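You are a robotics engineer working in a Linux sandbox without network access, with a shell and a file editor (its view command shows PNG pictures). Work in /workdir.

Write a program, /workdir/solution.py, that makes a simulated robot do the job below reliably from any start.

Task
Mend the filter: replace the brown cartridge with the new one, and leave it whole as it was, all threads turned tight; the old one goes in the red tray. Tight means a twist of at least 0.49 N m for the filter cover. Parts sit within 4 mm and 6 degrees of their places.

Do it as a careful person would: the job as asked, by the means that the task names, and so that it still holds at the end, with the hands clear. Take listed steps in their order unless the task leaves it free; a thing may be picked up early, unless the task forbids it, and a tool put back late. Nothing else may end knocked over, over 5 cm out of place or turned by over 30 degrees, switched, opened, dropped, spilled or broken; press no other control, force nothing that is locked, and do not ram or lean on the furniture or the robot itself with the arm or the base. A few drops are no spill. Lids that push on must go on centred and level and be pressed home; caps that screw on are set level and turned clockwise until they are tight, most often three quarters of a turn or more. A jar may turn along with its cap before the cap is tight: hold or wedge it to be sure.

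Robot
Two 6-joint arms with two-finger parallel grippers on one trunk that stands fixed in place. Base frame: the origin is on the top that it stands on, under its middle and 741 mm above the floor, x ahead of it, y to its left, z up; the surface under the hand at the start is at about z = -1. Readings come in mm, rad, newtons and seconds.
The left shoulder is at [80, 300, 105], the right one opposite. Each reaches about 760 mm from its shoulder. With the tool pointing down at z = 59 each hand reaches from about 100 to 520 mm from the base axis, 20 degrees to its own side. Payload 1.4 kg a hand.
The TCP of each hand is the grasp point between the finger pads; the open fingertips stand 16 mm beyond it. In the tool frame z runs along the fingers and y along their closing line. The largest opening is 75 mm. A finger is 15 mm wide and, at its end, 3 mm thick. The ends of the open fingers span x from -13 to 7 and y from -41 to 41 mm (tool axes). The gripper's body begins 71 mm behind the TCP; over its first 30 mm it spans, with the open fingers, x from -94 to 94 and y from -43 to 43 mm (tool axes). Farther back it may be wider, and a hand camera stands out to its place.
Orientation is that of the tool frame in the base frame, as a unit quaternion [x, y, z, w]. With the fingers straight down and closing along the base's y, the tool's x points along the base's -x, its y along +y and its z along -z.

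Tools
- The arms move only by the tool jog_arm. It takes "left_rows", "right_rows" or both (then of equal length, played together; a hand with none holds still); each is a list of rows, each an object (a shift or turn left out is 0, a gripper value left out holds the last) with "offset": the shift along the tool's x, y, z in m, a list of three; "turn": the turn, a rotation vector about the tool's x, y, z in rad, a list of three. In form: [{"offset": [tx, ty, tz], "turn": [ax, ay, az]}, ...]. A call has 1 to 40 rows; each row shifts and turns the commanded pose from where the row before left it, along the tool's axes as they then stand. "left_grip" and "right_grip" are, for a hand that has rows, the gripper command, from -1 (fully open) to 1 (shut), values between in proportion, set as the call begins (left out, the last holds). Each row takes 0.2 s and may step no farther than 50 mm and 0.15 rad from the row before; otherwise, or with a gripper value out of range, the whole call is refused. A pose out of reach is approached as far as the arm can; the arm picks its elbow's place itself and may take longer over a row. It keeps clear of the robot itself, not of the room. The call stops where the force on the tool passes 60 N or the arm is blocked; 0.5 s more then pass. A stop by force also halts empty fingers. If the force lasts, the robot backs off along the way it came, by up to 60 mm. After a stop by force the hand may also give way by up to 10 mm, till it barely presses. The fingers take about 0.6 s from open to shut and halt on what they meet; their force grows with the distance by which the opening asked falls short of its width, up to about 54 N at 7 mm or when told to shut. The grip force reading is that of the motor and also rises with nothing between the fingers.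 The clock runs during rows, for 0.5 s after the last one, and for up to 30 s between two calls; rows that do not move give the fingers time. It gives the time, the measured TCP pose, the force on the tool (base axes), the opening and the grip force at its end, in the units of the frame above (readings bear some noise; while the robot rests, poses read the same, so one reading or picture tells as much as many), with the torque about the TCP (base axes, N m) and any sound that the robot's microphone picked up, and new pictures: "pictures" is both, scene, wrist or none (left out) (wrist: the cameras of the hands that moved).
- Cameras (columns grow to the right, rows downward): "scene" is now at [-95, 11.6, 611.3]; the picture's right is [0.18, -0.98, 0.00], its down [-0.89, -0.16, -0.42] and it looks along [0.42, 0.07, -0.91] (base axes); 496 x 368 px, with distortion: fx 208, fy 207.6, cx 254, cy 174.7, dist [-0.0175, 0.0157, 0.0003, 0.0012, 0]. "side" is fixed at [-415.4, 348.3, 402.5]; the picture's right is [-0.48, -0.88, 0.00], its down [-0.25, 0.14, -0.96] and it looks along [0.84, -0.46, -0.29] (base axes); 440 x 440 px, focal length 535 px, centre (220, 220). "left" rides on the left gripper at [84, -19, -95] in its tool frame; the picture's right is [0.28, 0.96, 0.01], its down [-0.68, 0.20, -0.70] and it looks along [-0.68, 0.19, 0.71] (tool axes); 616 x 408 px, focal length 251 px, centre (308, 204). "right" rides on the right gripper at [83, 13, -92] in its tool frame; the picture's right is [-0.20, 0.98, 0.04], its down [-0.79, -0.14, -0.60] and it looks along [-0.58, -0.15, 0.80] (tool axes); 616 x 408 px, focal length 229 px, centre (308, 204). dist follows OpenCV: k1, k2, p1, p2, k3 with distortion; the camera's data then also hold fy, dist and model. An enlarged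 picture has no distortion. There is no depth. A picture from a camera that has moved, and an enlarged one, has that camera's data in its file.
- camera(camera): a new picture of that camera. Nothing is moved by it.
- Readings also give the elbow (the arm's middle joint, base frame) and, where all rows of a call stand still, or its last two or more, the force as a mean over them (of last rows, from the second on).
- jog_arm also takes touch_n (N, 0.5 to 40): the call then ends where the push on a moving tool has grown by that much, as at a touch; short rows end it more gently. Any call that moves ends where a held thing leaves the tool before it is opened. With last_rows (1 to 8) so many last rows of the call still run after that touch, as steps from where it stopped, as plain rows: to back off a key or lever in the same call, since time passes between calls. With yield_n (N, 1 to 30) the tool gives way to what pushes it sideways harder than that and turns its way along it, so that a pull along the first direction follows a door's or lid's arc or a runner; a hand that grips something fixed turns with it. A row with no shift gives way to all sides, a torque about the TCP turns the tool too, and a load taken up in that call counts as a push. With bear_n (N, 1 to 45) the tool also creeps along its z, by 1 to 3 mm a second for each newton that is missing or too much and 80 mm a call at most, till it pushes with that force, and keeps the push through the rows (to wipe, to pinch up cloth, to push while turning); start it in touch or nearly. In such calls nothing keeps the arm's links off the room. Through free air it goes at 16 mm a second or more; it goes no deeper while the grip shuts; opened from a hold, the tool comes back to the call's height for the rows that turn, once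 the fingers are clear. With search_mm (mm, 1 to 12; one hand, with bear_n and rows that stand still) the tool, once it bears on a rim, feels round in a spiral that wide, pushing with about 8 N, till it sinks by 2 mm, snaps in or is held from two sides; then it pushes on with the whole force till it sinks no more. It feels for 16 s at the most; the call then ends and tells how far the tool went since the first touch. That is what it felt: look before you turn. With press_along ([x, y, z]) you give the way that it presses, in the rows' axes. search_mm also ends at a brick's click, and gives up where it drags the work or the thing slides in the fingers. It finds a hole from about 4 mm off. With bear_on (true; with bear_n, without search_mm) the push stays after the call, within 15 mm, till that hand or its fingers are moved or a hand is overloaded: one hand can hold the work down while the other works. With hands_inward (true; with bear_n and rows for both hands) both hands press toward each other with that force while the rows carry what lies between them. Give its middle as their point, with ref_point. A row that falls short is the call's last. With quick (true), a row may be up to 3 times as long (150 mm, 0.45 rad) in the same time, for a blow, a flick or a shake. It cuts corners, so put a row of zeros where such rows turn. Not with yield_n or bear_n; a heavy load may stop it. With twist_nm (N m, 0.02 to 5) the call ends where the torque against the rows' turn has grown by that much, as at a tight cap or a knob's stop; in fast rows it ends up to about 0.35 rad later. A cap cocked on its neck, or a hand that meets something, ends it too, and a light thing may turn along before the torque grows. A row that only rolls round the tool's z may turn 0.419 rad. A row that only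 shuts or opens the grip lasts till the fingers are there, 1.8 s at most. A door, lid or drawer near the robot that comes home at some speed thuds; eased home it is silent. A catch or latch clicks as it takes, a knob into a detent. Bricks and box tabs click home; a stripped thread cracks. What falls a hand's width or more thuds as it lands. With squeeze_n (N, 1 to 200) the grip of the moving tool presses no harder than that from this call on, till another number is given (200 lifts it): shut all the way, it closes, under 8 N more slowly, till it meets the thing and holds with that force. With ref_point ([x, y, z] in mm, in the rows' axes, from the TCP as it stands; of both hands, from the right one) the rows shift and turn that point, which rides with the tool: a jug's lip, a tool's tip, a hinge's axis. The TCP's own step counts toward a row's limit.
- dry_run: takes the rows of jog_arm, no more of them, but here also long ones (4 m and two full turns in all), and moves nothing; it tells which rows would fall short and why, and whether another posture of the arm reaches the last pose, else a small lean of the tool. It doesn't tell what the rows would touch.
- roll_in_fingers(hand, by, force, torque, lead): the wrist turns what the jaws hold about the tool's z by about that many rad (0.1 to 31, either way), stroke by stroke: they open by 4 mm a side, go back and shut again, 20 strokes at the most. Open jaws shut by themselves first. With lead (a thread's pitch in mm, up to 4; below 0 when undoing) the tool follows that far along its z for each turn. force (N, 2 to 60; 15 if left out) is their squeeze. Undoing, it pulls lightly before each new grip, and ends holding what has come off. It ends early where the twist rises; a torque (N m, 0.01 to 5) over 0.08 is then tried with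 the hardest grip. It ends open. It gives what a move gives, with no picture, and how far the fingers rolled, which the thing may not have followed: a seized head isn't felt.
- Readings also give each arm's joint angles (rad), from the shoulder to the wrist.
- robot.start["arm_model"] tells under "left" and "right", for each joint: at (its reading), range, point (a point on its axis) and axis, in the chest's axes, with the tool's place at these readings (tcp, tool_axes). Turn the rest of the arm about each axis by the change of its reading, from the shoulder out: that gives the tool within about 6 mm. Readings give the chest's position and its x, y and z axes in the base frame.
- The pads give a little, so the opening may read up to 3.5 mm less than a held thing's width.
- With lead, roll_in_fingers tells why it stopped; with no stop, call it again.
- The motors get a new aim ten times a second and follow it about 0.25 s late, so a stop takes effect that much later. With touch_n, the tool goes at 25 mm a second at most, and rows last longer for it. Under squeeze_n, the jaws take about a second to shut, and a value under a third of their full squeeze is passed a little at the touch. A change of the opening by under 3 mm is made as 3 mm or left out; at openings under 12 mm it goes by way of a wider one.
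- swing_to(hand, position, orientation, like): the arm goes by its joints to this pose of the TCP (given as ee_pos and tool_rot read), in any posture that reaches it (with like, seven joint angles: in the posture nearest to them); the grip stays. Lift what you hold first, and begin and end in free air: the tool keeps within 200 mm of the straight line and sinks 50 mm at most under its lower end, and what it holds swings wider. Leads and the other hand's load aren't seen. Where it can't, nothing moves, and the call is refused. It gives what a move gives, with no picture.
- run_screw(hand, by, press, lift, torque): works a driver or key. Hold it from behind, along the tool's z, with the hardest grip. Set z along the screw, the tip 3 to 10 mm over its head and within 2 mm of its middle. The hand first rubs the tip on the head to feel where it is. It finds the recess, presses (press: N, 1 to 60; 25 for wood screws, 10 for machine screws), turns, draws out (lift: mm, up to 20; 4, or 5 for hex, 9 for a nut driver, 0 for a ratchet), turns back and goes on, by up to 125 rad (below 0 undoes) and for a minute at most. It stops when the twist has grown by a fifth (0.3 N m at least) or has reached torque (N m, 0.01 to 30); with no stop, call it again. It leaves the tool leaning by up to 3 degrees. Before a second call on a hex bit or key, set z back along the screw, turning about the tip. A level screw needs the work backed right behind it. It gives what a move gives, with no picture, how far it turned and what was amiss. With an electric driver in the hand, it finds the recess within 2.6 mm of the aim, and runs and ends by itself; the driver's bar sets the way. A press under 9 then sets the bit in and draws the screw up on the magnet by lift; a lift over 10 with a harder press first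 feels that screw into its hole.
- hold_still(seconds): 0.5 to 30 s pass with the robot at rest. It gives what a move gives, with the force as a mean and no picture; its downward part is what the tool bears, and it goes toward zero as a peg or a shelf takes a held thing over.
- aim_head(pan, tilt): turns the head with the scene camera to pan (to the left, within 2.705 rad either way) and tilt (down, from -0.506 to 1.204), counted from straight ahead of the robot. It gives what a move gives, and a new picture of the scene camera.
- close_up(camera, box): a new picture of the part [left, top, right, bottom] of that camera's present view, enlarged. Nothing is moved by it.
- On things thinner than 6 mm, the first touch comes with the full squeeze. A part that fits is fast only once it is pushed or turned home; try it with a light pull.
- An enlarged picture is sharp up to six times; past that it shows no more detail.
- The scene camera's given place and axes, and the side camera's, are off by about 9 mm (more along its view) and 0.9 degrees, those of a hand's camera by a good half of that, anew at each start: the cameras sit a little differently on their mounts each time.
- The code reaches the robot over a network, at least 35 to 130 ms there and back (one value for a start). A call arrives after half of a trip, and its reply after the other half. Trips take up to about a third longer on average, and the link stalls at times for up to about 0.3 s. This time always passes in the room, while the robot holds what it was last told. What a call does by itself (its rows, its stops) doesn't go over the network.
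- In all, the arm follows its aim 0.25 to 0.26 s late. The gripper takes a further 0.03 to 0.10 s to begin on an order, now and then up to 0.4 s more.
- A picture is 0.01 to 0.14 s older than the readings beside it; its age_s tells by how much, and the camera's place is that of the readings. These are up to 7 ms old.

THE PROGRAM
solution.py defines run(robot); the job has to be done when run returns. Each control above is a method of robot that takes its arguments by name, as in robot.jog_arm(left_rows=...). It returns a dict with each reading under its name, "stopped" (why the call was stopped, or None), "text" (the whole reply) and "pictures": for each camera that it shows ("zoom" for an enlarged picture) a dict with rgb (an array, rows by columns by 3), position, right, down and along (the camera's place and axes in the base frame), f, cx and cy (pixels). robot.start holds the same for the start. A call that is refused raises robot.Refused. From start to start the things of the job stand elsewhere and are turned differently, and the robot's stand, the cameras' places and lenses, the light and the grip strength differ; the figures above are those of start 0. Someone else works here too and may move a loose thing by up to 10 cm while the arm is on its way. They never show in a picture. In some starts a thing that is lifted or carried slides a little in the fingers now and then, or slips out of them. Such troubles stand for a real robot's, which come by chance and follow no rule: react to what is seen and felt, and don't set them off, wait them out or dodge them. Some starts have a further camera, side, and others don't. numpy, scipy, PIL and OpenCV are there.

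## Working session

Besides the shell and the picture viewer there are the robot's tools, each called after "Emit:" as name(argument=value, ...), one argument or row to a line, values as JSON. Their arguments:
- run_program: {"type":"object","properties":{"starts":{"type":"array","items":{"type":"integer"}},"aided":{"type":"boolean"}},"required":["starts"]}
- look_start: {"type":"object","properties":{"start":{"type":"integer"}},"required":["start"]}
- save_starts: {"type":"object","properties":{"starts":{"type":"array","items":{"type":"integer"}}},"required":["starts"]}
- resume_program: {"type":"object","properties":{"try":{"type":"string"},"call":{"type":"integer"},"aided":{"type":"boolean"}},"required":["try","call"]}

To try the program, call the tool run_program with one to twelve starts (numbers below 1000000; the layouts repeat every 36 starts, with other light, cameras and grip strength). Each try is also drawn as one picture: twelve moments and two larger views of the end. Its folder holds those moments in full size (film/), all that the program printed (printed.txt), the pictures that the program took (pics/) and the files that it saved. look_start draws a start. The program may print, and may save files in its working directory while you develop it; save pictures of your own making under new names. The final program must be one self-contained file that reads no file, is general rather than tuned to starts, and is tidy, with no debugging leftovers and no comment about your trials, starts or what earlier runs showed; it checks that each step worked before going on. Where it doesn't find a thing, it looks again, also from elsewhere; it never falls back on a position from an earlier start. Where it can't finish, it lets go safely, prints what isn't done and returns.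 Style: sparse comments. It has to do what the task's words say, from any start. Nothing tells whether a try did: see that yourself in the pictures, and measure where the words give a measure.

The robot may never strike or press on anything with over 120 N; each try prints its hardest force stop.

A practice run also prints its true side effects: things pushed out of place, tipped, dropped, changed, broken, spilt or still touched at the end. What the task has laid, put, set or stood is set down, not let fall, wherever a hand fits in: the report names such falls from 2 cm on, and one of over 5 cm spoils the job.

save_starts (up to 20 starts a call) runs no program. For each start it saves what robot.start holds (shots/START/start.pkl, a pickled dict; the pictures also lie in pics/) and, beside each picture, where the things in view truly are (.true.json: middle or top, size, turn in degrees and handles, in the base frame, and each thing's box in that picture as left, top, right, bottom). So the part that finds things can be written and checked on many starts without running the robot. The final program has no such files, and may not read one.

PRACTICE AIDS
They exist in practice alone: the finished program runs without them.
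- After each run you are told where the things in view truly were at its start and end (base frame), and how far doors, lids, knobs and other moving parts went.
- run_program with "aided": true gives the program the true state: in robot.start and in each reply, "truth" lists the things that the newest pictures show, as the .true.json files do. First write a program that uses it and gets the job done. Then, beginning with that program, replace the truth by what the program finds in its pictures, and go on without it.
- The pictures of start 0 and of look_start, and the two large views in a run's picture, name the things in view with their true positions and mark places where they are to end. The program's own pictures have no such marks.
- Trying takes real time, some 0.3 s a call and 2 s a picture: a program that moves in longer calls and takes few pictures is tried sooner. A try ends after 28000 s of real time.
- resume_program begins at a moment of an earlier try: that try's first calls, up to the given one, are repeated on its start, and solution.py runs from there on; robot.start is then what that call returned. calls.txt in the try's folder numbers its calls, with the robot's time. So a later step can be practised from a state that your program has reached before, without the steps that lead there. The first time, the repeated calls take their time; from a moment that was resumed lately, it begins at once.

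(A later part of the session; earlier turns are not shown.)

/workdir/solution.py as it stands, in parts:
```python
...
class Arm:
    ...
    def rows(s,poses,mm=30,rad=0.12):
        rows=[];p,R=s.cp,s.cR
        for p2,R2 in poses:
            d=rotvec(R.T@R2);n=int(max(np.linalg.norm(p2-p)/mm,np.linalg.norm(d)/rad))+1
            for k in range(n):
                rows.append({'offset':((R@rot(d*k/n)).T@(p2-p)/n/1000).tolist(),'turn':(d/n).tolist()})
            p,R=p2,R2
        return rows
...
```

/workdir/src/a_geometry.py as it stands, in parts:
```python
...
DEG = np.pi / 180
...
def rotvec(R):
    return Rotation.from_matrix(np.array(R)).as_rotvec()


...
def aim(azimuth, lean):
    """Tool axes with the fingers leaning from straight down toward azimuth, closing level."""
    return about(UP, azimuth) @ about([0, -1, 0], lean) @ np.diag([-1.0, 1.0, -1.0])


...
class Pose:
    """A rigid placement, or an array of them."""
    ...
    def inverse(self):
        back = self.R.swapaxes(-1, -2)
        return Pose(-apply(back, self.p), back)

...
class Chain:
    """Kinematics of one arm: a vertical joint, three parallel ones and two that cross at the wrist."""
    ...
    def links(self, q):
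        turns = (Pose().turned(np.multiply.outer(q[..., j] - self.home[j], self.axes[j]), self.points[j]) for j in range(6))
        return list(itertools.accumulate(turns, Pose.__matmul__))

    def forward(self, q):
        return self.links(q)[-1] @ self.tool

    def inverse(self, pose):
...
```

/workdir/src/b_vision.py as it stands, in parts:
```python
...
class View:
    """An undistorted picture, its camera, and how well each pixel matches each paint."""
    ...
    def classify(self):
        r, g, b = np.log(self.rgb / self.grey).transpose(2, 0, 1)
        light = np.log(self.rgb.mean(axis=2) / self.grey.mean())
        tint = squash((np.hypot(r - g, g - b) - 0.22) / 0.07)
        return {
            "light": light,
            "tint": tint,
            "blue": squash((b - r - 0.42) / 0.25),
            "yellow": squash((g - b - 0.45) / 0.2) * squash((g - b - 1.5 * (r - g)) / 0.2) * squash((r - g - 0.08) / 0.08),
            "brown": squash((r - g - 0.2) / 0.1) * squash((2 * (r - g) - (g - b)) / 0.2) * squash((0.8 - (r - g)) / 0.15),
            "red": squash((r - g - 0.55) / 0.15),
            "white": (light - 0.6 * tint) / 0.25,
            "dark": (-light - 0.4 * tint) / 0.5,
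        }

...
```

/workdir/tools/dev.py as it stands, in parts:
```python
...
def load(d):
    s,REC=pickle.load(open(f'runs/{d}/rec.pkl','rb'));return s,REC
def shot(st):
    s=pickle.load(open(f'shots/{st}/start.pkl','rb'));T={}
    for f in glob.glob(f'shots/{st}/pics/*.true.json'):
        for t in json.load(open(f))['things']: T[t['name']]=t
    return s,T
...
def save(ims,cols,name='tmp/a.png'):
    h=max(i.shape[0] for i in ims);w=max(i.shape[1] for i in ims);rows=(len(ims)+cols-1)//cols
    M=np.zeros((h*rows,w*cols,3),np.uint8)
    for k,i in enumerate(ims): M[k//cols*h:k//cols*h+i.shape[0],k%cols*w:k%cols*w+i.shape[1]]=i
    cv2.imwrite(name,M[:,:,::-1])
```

View /workdir/tmp/a.png

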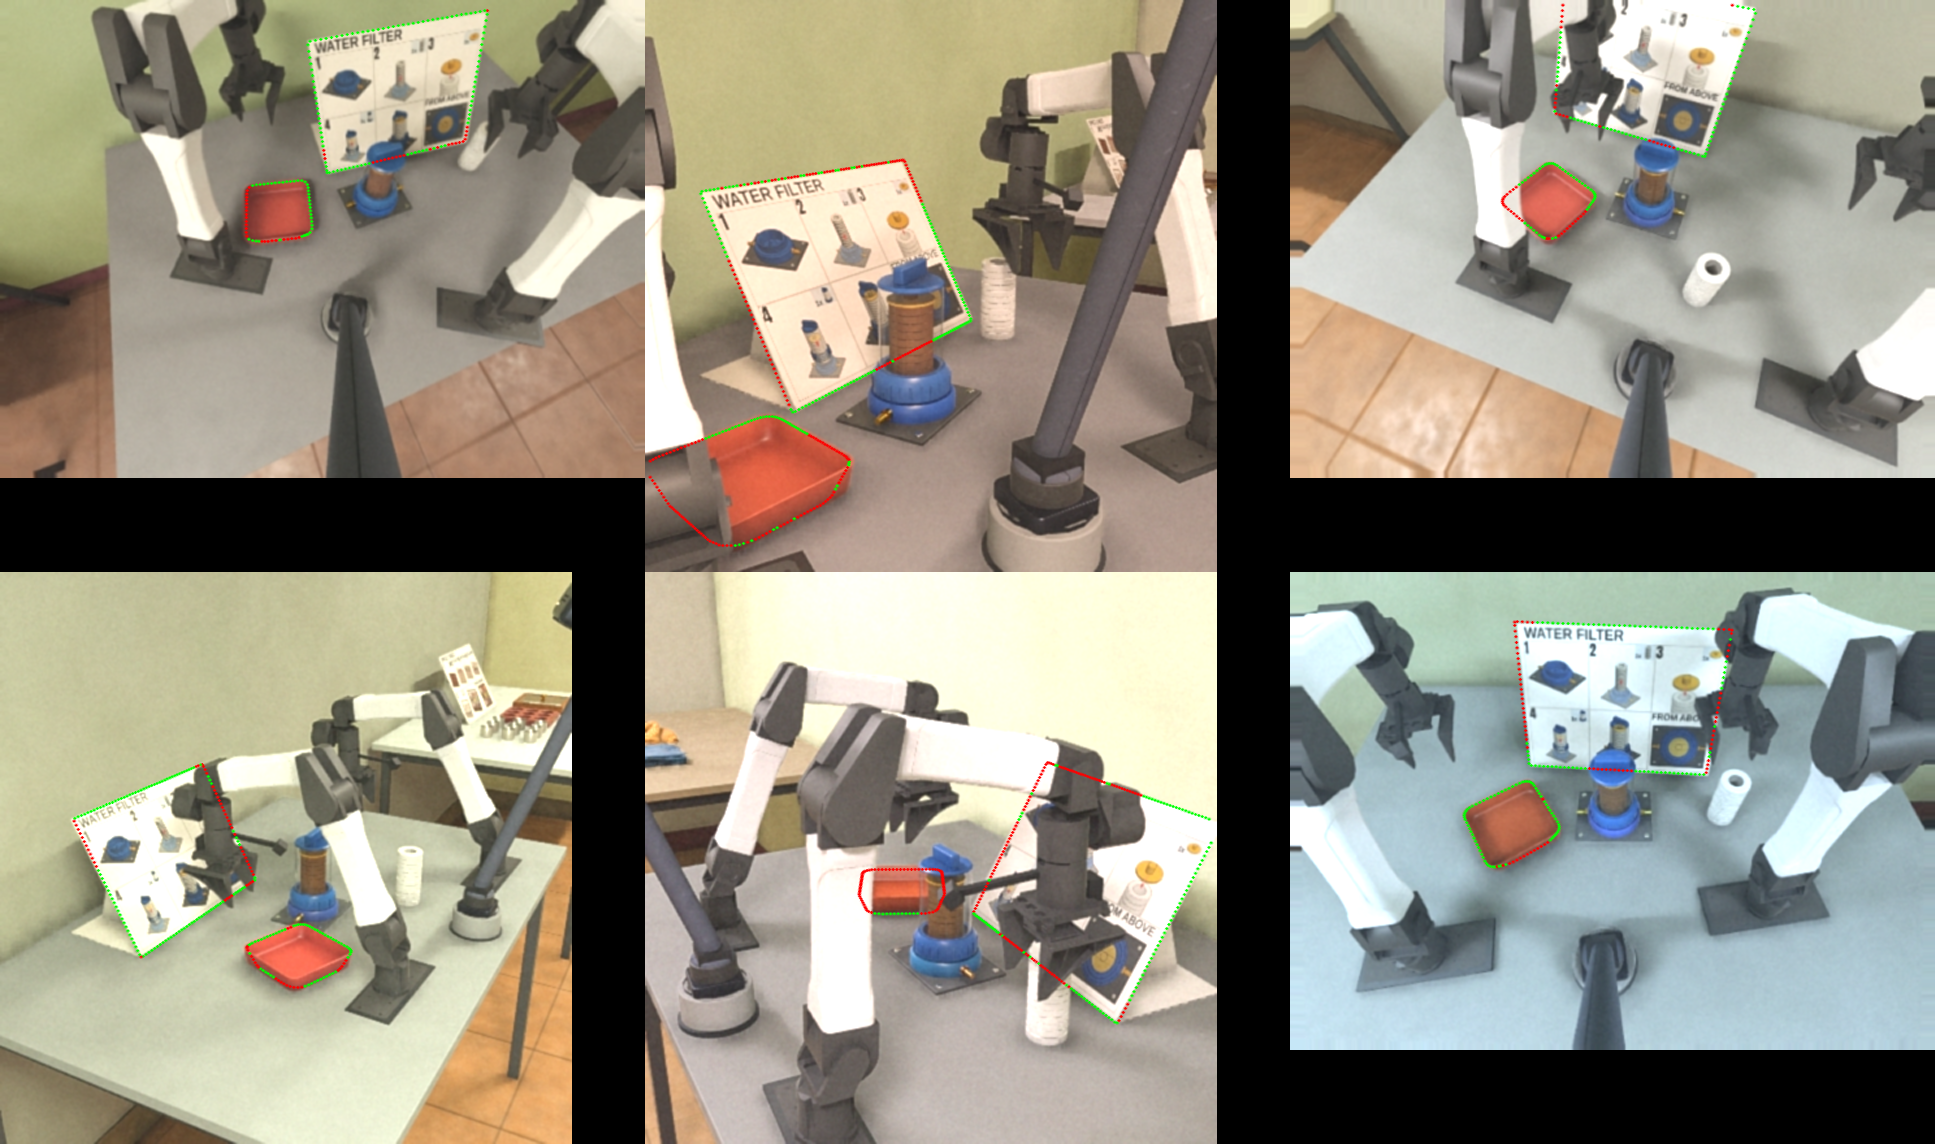

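```bash
cd /workdir && sed -i 's|"red": squash((r - g - 0.55) / 0.15),|"red": squash((r - g - 0.3) / 0.15),|' src/b_vision.py && cat > tmp/v2.py <<'EOF'
exec(open('tools/dev.py').read())
ims=[]
def show(p,p0,flip):
    v=View('x',p,View('x',p0).grey);m=v.maps
    c=m['blue'][...,None]*[0,80,255]+m['yellow'][...,None]*[255,255,0]+m['brown'][...,None]*[0,160,0]+m['red'][...,None]*[120,0,0]
    a=[cv2.resize(np.clip(x,0,255).astype(np.uint8),(480,330)) for x in (v.rgb*1.2,c)]
    ims.extend([x[::-1,::-1] if flip else x for x in a])
for run,k,cam in (('009_start3',3,'zoom'),('009_start3',-2,'right'),('009_start8',-2,'right'),('009_start6',3,'zoom'),('009_start9',8,'left'),('009_start2',8,'left')):
    s,R=load(run);P=[e[2]['pictures'][cam] for e in R[k:] if cam in e[2]['pictures']]
    show(P[0],s['pictures']['scene' if cam=='zoom' else cam],cam!='zoom')
s,_=shot(0);_,R=load('007_start0')
P=[e[2]['pictures']['right'] for e in R if 'right' in e[2]['pictures']]
for p in P[:4]: show(p,s['pictures']['right'],True)
save(ims,4)
EOF
python3 tmp/v2.py
```

```text
(no output)
```

View /workdir/tmp/a.png

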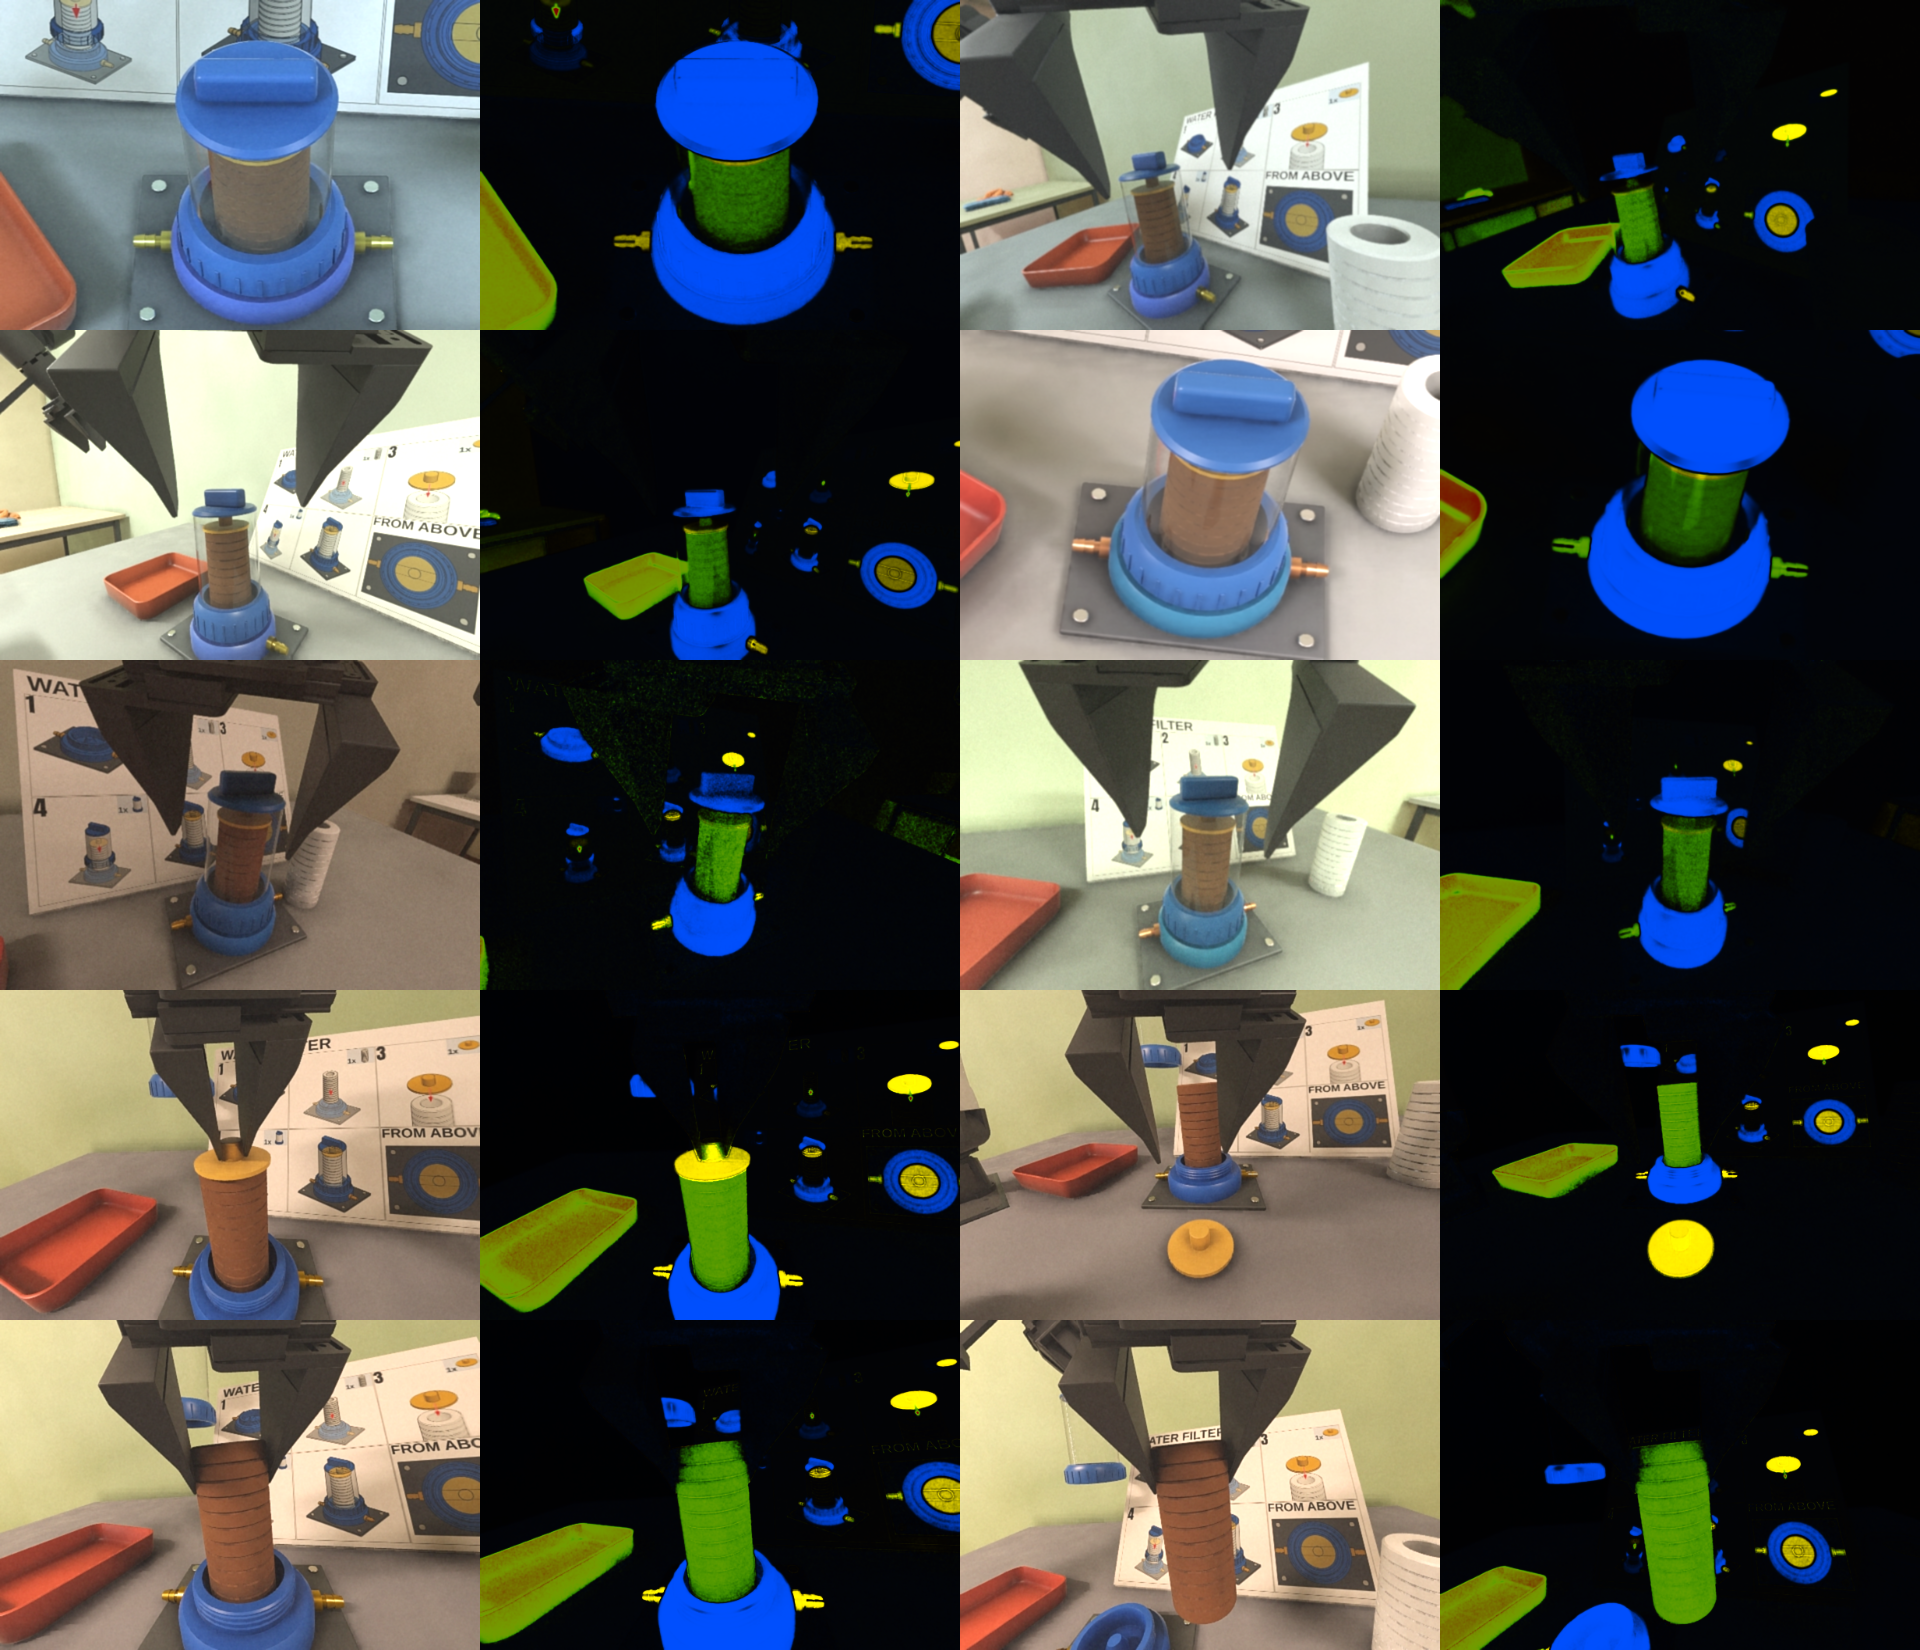

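```bash
cd /workdir && cat > tmp/s1.py <<'EOF'
exec(open('tools/dev.py').read())
s0,_=shot(0);X=[];Y=[];W=[]
for run in ('005_start0','006_start0','007_start0','008_start0'):
    s,R=load(run)
    for n,e in enumerate(R):
        if len(e)<4: continue
        h,cp,cR=e[3];r=e[2]
        if r['stopped'] or 'out of reach' in r['text']: break
        C=Chain(s0,h);P=Pose(r[h+'_ee_pos'],Rotation.from_quat(r[h+'_tool_rot']).as_matrix());q=C.inverse(P);qc=C.inverse(Pose(cp,cR))
        L=C.links(q);ax=np.array([l.R@a for l,a in zip(L,C.axes)]);pt=np.array([l(p) for l,p in zip(L,C.points)])
        F=np.array(r.get(h+'_mean force',r[h+'_ft_force']));tau=np.cross(ax,P.p-pt)@F/1000+ax@r[h+'_torque']
        X.append(qc-q);Y.append(-tau)
        if run>='006' and r[h+'_gripper_width']<20 and h=='left' and P.p[2]>205: print(run,n,P.p,(qc-q)/DEG,-tau,F)
X=np.array(X);Y=np.array(Y)
for j in range(6):
    o=np.argsort(X[:,j]);print(j,np.polyfit(X[:,j],Y[:,j],1));print(np.array([[np.mean(X[k,j])/DEG,np.mean(Y[k,j])] for k in np.array_split(o,14)]).T)
EOF
python3 tmp/s1.py
```

```text
006_start0 97 [303.8 -19.4 224.2] [ 0.23 -0.38  0.51 -0.64  0.8  -0.55] [ 0.83 -1.5  -2.5  -1.45  0.11  0.14] [-1.55  5.28 -6.07]
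006_start0 99 [310.5 -18.5 224.7] [-0.29 -3.4   1.52 -3.61 -1.59 -2.1 ] [-0.4  -0.33  1.24  1.3   0.16 -0.11] [ 2.8 -5.4  1.3]
006_start0 100 [309.2 -19.9 270.3] [-0.09 -0.68 -0.7  -0.55 -0.1  -0.7 ] [-0.38 -2.04 -3.26 -1.95  0.21 -0.11] [-4.   3.3 -7.8]
006_start0 102 [309.  -19.3 312.6] [-0.05 -0.08 -1.15 -0.26 -0.07 -0.71] [ 0.18 -2.61 -3.64 -2.36  0.01 -0.04] [-3.   4.3 -9.8]
006_start0 104 [312.9 -23.7 365.5] [ 0.02 -2.08  3.41 -1.23 -0.05 -0.51] [-0.23 -0.92 -1.19 -1.23  0.11 -0.05] [-2.6  2.2 -4.9]
007_start0 0 [400.4 148.7 343.4] [-0.62 -3.14  1.26 -3.71 -1.31 -1.02] [-0.35  0.58  1.57  1.59  0.13 -0.13] [ 4.  -3.1  5.3]
008_start0 0 [307.1 -16.  311.4] [-0.18 -3.55  2.35 -5.67 -0.15 -0.74] [-0.85  0.32  1.31  1.36  0.31 -0.19] [ 1.  -5.1  3.6]
008_start0 1 [311.5 -19.5 330.8] [-0.2  -3.03  1.5  -4.7  -0.28 -0.75] [-0.47  0.03  0.97  1.04  0.13 -0.13] [ 1.3 -4.   2.8]
008_start0 2 [310.  -18.3 316.2] [ 0.31 -1.06  0.11 -1.48  0.72 -0.08] [ 0.31 -2.51 -3.3  -2.16 -0.05  0.04] [-2.4  4.3 -9.5]
008_start0 3 [314.  -29.2 287.9] [ 0.12 -1.67  1.8   0.6   1.2  -0.65] [-0.09  1.3   2.36  1.71  0.06 -0.09] [ 2.6 -3.7  5.2]
008_start0 4 [307.9 -20.6 225.1] [ 0.04 -3.04  0.86 -2.7   1.   -0.63] [ 0.04 -0.01  1.68  1.59  0.05 -0.07] [ 4.1 -5.1  2.1]
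008_start0 5 [307.6 -19.8 205.4] [ 0.04 -2.12  1.45 -2.67  0.92 -0.63] [-0.32  0.33  1.6   1.2   0.18 -0.1 ] [ 2.3 -4.3  2.4]
0 [51.51 -0.03]
[[-1.06 -0.56 -0.3  -0.14 -0.02  0.08  0.16  0.23  0.31  0.39  0.48  0.6   0.76  0.98]
 [-0.86 -0.37 -0.25 -0.27 -0.29 -0.22  0.18  0.24  0.28  0.28  0.19  0.56  0.66  1.18]]
1 [13.85  0.24]
[[-2.18 -1.53 -1.25 -1.09 -0.94 -0.76 -0.57 -0.42 -0.18  0.26  0.56  0.95  1.3   2.29]
 [ 0.36 -0.63  0.73  0.64 -0.16  0.48 -0.73  0.45 -0.24 -0.91 -0.34 -0.03  0.78  2.12]]
2 [69.95 -0.32]
[[-3.03 -1.58 -1.14 -0.5   0.34  0.77  1.    1.18  1.3   1.45  1.59  1.83  2.16  2.76]
 [-4.53 -1.73 -1.74 -1.4  -0.07  1.42  1.31  1.3   1.47  1.57  1.63  1.82  1.94  2.41]]
3 [-17.15  -0.01]
[[-4.01 -3.07 -2.6  -2.17 -1.83 -1.49 -1.17 -0.66  0.08  0.74  1.18  1.64  2.22  3.05]
 [ 0.74  0.62  0.84  0.77  0.75  0.38  0.44  0.32  0.39 -0.15  0.37 -0.74 -1.41 -1.14]]
4 [ 1.54 -0.04]
[[-3.94 -2.19 -1.23 -0.89 -0.52 -0.16 -0.04  0.1   0.25  0.48  0.68  0.99  1.22  1.7 ]
 [-0.16  0.12 -0.03 -0.14 -0.11 -0.05  0.01 -0.07 -0.03 -0.09 -0.   -0.03  0.01 -0.04]]
5 [ 8.95 -0.02]
[[-7.81 -2.26 -1.42 -0.9  -0.64 -0.39 -0.09  0.23  0.5   0.77  1.04  1.5   2.35  3.85]
 [-1.26 -0.25 -0.1  -0.02 -0.1  -0.08 -0.06  0.01 -0.01  0.03  0.1   0.11  0.26  0.6 ]]
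```

```bash
cd /workdir && cat > tmp/e7.py <<'EOF'
import pickle
np.set_printoptions(precision=2,suppress=True,linewidth=220)
def run(robot):
    LOG=open('log.txt','w');OUT=[]
    def log(*a): print(*a,file=LOG,flush=True)
    r=robot.start
    for h,sg in (('left',1),('right',-1)):
        C=Chain(robot.start,h)
        meas=lambda:Pose(r[h+'_ee_pos'],Rotation.from_quat(r[h+'_tool_rot']).as_matrix())
        r=robot.jog_arm(**{h+'_rows':[{'offset':[0.004,sg*0.002,-0.012],'turn':[0,-0.05,0]}]*5})
        cmd=Pose([300,sg*350,250],aim(0.1*sg,0.8))
        r=robot.swing_to(hand=h,position=cmd.p.tolist(),orientation=Rotation.from_matrix(cmd.R).as_quat().tolist())
        log([l for l in r['text'].split('\n') if not l.startswith(('left_','right_'))],(C.inverse(cmd)-C.inverse(meas()))/DEG)
        cmd=meas()
        r=robot.swing_to(hand=h,position=cmd.p.tolist(),orientation=Rotation.from_matrix(cmd.R).as_quat().tolist(),like=list(r[h+'_joint angles']))
        log(r['time_s'],(C.inverse(cmd)-C.inverse(meas()))/DEG)
        log(robot.dry_run(**{h+'_rows':[{},{'offset':[0,0,0.01]}]}))
        def go(q2,step,still):
            nonlocal cmd,r
            q=C.inverse(cmd);n=int(np.abs(q2-q).max()/step)+2;rows=[]
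            for P in C.forward(np.linspace(q,q2,n)[1:]):
                d=cmd.inverse()@P;rows.append({'offset':(d.p/1000).tolist(),'turn':rotvec(d.R).tolist()});cmd=P
            r=robot.jog_arm(**{h+'_rows':rows+[{}]*still});assert 'out of reach' not in r['text']
            return (q2-C.inverse(meas()))/DEG
        for p,az,lean in (([300,350,250],0.1,0.8),([400,420,340],0.3,1.1),([250,420,150],0.5,0.6),([300,420,200],1.1,0.8)):
            q0=C.inverse(Pose(np.multiply(p,[1,sg,1]),aim(az*sg,lean)));go(q0,0.05,0)
            for step,still in ((0.02,1),(0.02,6),(0.005,1)):
                d=np.array([1,1,-1,1,1,1])
                go(q0-0.08*d,0.04,0);a=go(q0,step,still)
                go(q0+0.08*d,0.04,0);b=go(q0,step,still)
                log(h,p,step,still,'bias',(a+b)/2,'half',(a-b)/2*d)
EOF
cat src/a_geometry.py tmp/e7.py > solution.py
```

```text
(no output)
```

Emit:
run_program(
  starts=[2,7,13],
  aided=true,
)

```text
start 2: the program ran to its end; ended at 221 s after 112 calls; force stops 0; side effects: none; picture: runs/010_start2/film.png
truly, at the start (base frame, mm): cartridge middle [387.0, -233.0, 56.0], turned 43.0 degrees; yellow guide plug middle [353.0, 6.0, 142.0], turned -86.0 degrees; filter cover middle [353.0, 6.0, 105.0], turned -86.0 degrees; brown cartridge middle [353.0, 6.0, 76.0], turned -86.0 degrees; scrap top [397.0, 287.0, -3.0], turned -113.0 degrees; red tray middle [397.0, 287.0, 11.0], turned -113.0 degrees; leaflet middle [582.0, -39.0, 126.0], turned -90.0 degrees
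truly, at the end (base frame, mm): cartridge middle [387.0, -233.0, 56.0], turned 43.0 degrees; yellow guide plug middle [353.0, 6.0, 142.0], turned -86.0 degrees; filter cover middle [353.0, 6.0, 105.0], turned -86.0 degrees; brown cartridge middle [353.0, 6.0, 76.0], turned -86.0 degrees; scrap top [397.0, 287.0, -3.0], turned -113.0 degrees; red tray middle [397.0, 287.0, 11.0], turned -113.0 degrees

start 7: the program ran to its end; ended at 224 s after 112 calls; force stops 0; side effects: none; picture: runs/010_start7/film.png
truly, at the start (base frame, mm): cartridge middle [162.0, -99.0, 59.0], turned -9.0 degrees; yellow guide plug middle [346.0, -65.0, 145.0], turned -96.0 degrees; filter cover middle [346.0, -65.0, 107.0], turned -96.0 degrees; brown cartridge middle [346.0, -65.0, 79.0], turned -96.0 degrees; scrap top [231.0, 166.0, 0.0], turned -101.0 degrees; red tray middle [231.0, 166.0, 14.0], turned -101.0 degrees; leaflet middle [605.0, -31.0, 129.0], turned -91.0 degrees
truly, at the end (base frame, mm): cartridge middle [162.0, -99.0, 59.0], turned -9.0 degrees; yellow guide plug middle [346.0, -65.0, 145.0], turned -96.0 degrees; filter cover middle [346.0, -65.0, 107.0], turned -96.0 degrees; brown cartridge middle [346.0, -65.0, 79.0], turned -96.0 degrees; scrap top [231.0, 166.0, 0.0], turned -101.0 degrees; red tray middle [231.0, 166.0, 14.0], turned -101.0 degrees

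start 13: the program ran to its end; ended at 226 s after 112 calls; force stops 0; side effects: none; picture: runs/010_start13/film.png
truly, at the start (base frame, mm): cartridge middle [226.0, -68.0, 57.0], turned -49.0 degrees; yellow guide plug middle [322.0, -57.0, 143.0], turned -96.0 degrees; filter cover middle [322.0, -57.0, 106.0], turned -96.0 degrees; brown cartridge middle [322.0, -57.0, 77.0], turned -96.0 degrees; scrap top [244.0, 232.0, -1.0], turned -122.0 degrees; red tray middle [244.0, 232.0, 12.0], turned -122.0 degrees; leaflet middle [614.0, -85.0, 127.0], turned -100.0 degrees
truly, at the end (base frame, mm): cartridge middle [226.0, -68.0, 57.0], turned -49.0 degrees; yellow guide plug middle [322.0, -57.0, 143.0], turned -96.0 degrees; filter cover middle [322.0, -57.0, 106.0], turned -96.0 degrees; brown cartridge middle [322.0, -57.0, 77.0], turned -96.0 degrees; scrap top [244.0, 232.0, -1.0], turned -122.0 degrees; red tray middle [244.0, 232.0, 12.0], turned -122.0 degrees
```

```bash
cd /workdir && cat runs/010_start2/log.txt | cut -c1-900; grep bias runs/010_start7/log.txt | grep "0.02 1";  grep bias runs/010_start13/log.txt | grep "0.02 1"
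```

```text
['time_s: 2.8', 'chest position: [-0.1, 0.0, 105.1]', 'chest axes: [[1.0, 0.0, 0.0], [0.0, 1.0, 0.0], [0.0, 0.0, 1.0]]', 'head pan, tilt: [0.051, 0.883]'] [-0.07  0.23  1.17 -2.52 -0.87 -0.98]
3.6 [-0.19  0.01 -0.06  0.67  0.13  0.2 ]
{'stopped': None, 'text': 'every row is in reach', 'every row is in reach': '', 'truth': [{'name': 'cartridge', 'centre': [387.0, -233.0, 56.0], 'size': [55.0, 55.0, 125.0], 'yaw': 43.0, 'tilt': 0, 'foot_top_z': [-7.0, 118.0]}, {'name': 'yellow guide plug', 'centre': [353.0, 6.0, 142.0], 'size': [60.0, 60.0, 27.0], 'yaw': -86.0, 'tilt': 0, 'foot_top_z': [128.0, 155.0]}, {'name': 'filter cover', 'centre': [353.0, 6.0, 105.0], 'size': [99.0, 99.0, 162.0], 'yaw': -86.0, 'tilt': 0, 'foot_top_z': [24.0, 186.0]}, {'name': 'brown cartridge', 'centre': [353.0, 6.0, 76.0], 'size': [55.0, 55.0, 125.0], 'yaw': -86.0, 'tilt': 0, 'foot_top_z': [13.0, 138.0]}, {'name': 'scrap', 'top': [397.0, 287.0, -3.0], 'size': [146.0, 146.0], 'yaw': -113.0}, {'name': 'red tray', 'centre': [397.0, 287.0, 11.0], 'size': [160.0, 160.0, 35.0], 'yaw': -113.0, 'tilt': 0, 'foot_top_z': [-7.0, 28.0]}, {'name': 'leaflet', 
left [300, 350, 250] 0.02 1 bias [-0.08 -0.16 -0.21 -0.02 -0.21 -0.08] half [0.43 0.79 1.29 1.47 0.73 0.79]
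left [300, 350, 250] 0.02 6 bias [-0.02 -0.21 -0.24  0.23 -0.08  0.09] half [0.53 0.61 1.18 1.33 0.96 0.75]
left [300, 350, 250] 0.005 1 bias [-0.21 -0.28 -0.1   0.   -0.33 -0.1 ] half [0.21 0.7  1.03 1.33 0.54 0.71]
left [400, 420, 340] 0.02 1 bias [ 0.06 -0.23 -0.31  0.17 -0.08  0.  ] half [0.34 0.82 1.15 1.56 0.63 0.82]
left [400, 420, 340] 0.02 6 bias [ 0.15 -0.41 -0.08  0.06  0.12  0.25] half [0.41 0.94 1.26 1.46 0.69 0.86]
left [400, 420, 340] 0.005 1 bias [-0.07 -0.34  0.02 -0.17 -0.07  0.08] half [0.53 0.91 1.08 1.4  0.75 0.72]
left [250, 420, 150] 0.02 1 bias [ 0.07 -0.25 -0.1  -0.09  0.04  0.03] half [0.65 0.66 1.22 1.4  0.93 1.01]
left [250, 420, 150] 0.02 6 bias [ 0.04  0.03 -0.26 -0.13  0.08  0.15] half [0.49 0.63 1.25 1.4  0.82 0.85]
left [250, 420, 150] 0.005 1 bias [-0.23 -0.34 -0.3   0.31 -0.43 -0.26] half [0.46 0.98 1.42 1.4  0.87 0.71]
left [300, 420, 200] 0.02 1 bias [-0.03 -0.35 -0.31  0.15 -0.09 -0.05] half [0.59 0.74 1.24 1.46 1.11 0.77]
left [300, 420, 200] 0.02 6 bias [ 0.   -0.43 -0.15  0.07 -0.1  -0.1 ] half [0.6  0.72 1.07 1.2  1.06 0.84]
left [300, 420, 200] 0.005 1 bias [-0.02 -0.36 -0.18  0.1   0.01 -0.06] half [0.73 0.96 1.26 1.46 1.19 1.05]
['time_s: 112.9', 'chest position: [-0.1, 0.0, 105.1]', 'chest axes: [[1.0, 0.0, 0.0], [0.0, 1.0, 0.0], [0.0, 0.0, 1.0]]', 'head pan, tilt: [0.051, 0.883]'] [-0.32  0.33  1.44 -2.72 -1.52 -1.47]
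113.7 [-0.16 -0.07 -0.31  0.98  0.34  0.39]
{'stopped': None, 'text': 'every row is in reach', 'every row is in reach': '', 'truth': [{'name': 'cartridge', 'centre': [387.0, -233.0, 56.0], 'size': [55.0, 55.0, 125.0], 'yaw': 43.0, 'tilt': 0, 'foot_top_z': [-7.0, 118.0]}, {'name': 'yellow guide plug', 'centre': [353.0, 6.0, 142.0], 'size': [60.0, 60.0, 27.0], 'yaw': -86.0, 'tilt': 0, 'foot_top_z': [128.0, 155.0]}, {'name': 'filter cover', 'centre': [353.0, 6.0, 105.0], 'size': [99.0, 99.0, 162.0], 'yaw': -86.0, 'tilt': 0, 'foot_top_z': [24.0, 186.0]}, {'name': 'brown cartridge', 'centre': [353.0, 6.0, 76.0], 'size': [55.0, 55.0, 125.0], 'yaw': -86.0, 'tilt': 0, 'foot_top_z': [13.0, 138.0]}, {'name': 'scrap', 'top': [397.0, 287.0, -3.0], 'size': [146.0, 146.0], 'yaw': -113.0}, {'name': 'red tray', 'centre': [397.0, 287.0, 11.0], 'size': [160.0, 160.0, 35.0], 'yaw': -113.0, 'tilt': 0, 'foot_top_z': [-7.0, 28.0]}], 'pictures': {}}
right [300, 350, 250] 0.02 1 bias [ 0.19 -0.22 -0.13 -0.1   0.26  0.18] half [0.39 0.8  1.51 1.68 0.77 0.91]
right [300, 350, 250] 0.02 6 bias [-0.07 -0.25 -0.08 -0.06 -0.02  0.04] half [0.29 0.55 1.18 1.42 0.67 0.88]
right [300, 350, 250] 0.005 1 bias [-0.07 -0.12 -0.33  0.16 -0.16 -0.03] half [0.33 0.56 1.22 1.52 0.85 0.95]
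right [400, 420, 340] 0.02 1 bias [ 0.01 -0.16 -0.35  0.1  -0.07  0.07] half [0.45 1.   1.45 1.71 1.11 1.04]
right [400, 420, 340] 0.02 6 bias [ 0.08 -0.26 -0.1   0.01  0.08 -0.01] half [0.52 0.88 1.12 1.51 1.04 1.07]
right [400, 420, 340] 0.005 1 bias [-0.05 -0.15 -0.49  0.25 -0.07 -0.11] half [0.58 0.96 1.3  1.63 1.11 0.9 ]
right [250, 420, 150] 0.02 1 bias [ 0.08 -0.18 -0.18 -0.    0.01  0.03] half [0.62 0.5  1.22 1.48 0.99 1.1 ]
right [250, 420, 150] 0.02 6 bias [-0.06 -0.25 -0.17  0.09  0.06 -0.07] half [0.4  0.65 1.18 1.28 0.76 1.01]
right [250, 420, 150] 0.005 1 bias [ 0.03 -0.07 -0.58  0.38  0.1   0.06] half [0.32 0.93 1.34 1.46 0.8  1.07]
right [300, 420, 200] 0.02 1 bias [-0.07  0.06 -0.75  0.42 -0.09 -0.13] half [0.39 0.84 1.32 1.61 0.97 1.1 ]
right [300, 420, 200] 0.02 6 bias [ 0.01 -0.03 -0.61  0.4   0.07  0.09] half [0.42 0.79 1.34 1.43 0.95 0.95]
right [300, 420, 200] 0.005 1 bias [ 0.23 -0.35 -0.24  0.21  0.22  0.33] half [0.45 0.76 1.27 1.57 1.01 1.07]
left [300, 350, 250] 0.02 1 bias [ 0.13 -0.07 -0.26  0.06 -0.   -0.04] half [0.79 0.61 1.2  1.38 1.57 0.87]
left [400, 420, 340] 0.02 1 bias [ 0.13 -0.29 -0.07 -0.02  0.   -0.05] half [0.51 0.76 0.9  1.3  1.08 0.64]
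left [250, 420, 150] 0.02 1 bias [ 0.15 -0.1  -0.38  0.12  0.06  0.14] half [0.43 0.78 1.22 1.38 1.11 0.66]
left [300, 420, 200] 0.02 1 bias [-0.14 -0.4  -0.2  -0.01 -0.25 -0.15] half [0.51 0.95 1.34 1.58 1.32 0.97]
right [300, 350, 250] 0.02 1 bias [-0.08 -0.15 -0.21 -0.08 -0.09 -0.07] half [0.63 0.52 1.09 1.25 1.11 1.04]
right [400, 420, 340] 0.02 1 bias [ 0.07  0.1  -0.64  0.33 -0.03  0.01] half [0.56 1.04 1.29 1.69 1.08 0.8 ]
right [250, 420, 150] 0.02 1 bias [ 0.08 -0.21 -0.31  0.07  0.12  0.11] half [0.62 0.7  1.34 1.37 1.18 0.92]
right [300, 420, 200] 0.02 1 bias [ 0.11 -0.3  -0.34  0.24  0.21  0.07] half [0.38 0.72 1.35 1.38 1.05 0.64]
left [300, 350, 250] 0.02 1 bias [ 0.29  0.05 -0.44  0.11  0.26  0.14] half [0.51 0.9  1.3  1.14 1.   0.71]
left [400, 420, 340] 0.02 1 bias [ 0.07 -0.17 -0.34  0.08 -0.13  0.05] half [0.42 0.79 1.2  1.28 0.81 0.83]
left [250, 420, 150] 0.02 1 bias [ 0.15 -0.06 -0.45  0.09  0.02  0.1 ] half [0.48 0.64 1.25 1.14 1.   0.72]
left [300, 420, 200] 0.02 1 bias [ 0.2  -0.22 -0.36  0.26  0.1   0.1 ] half [0.51 0.86 1.19 1.2  1.11 0.74]
right [300, 350, 250] 0.02 1 bias [ 0.03  0.   -0.38  0.13  0.02 -0.03] half [0.49 0.91 1.36 1.55 1.16 1.09]
right [400, 420, 340] 0.02 1 bias [ 0.24 -0.04 -0.55  0.19  0.29  0.08] half [0.48 1.31 1.67 1.81 1.2  0.97]
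right [250, 420, 150] 0.02 1 bias [ 0.3  -0.38 -0.15  0.03  0.19  0.19] half [0.42 1.02 1.54 1.55 1.15 0.69]
right [300, 420, 200] 0.02 1 bias [ 0.08 -0.12 -0.42  0.39  0.14  0.3 ] half [0.4  0.89 1.21 1.28 1.04 0.61]
```

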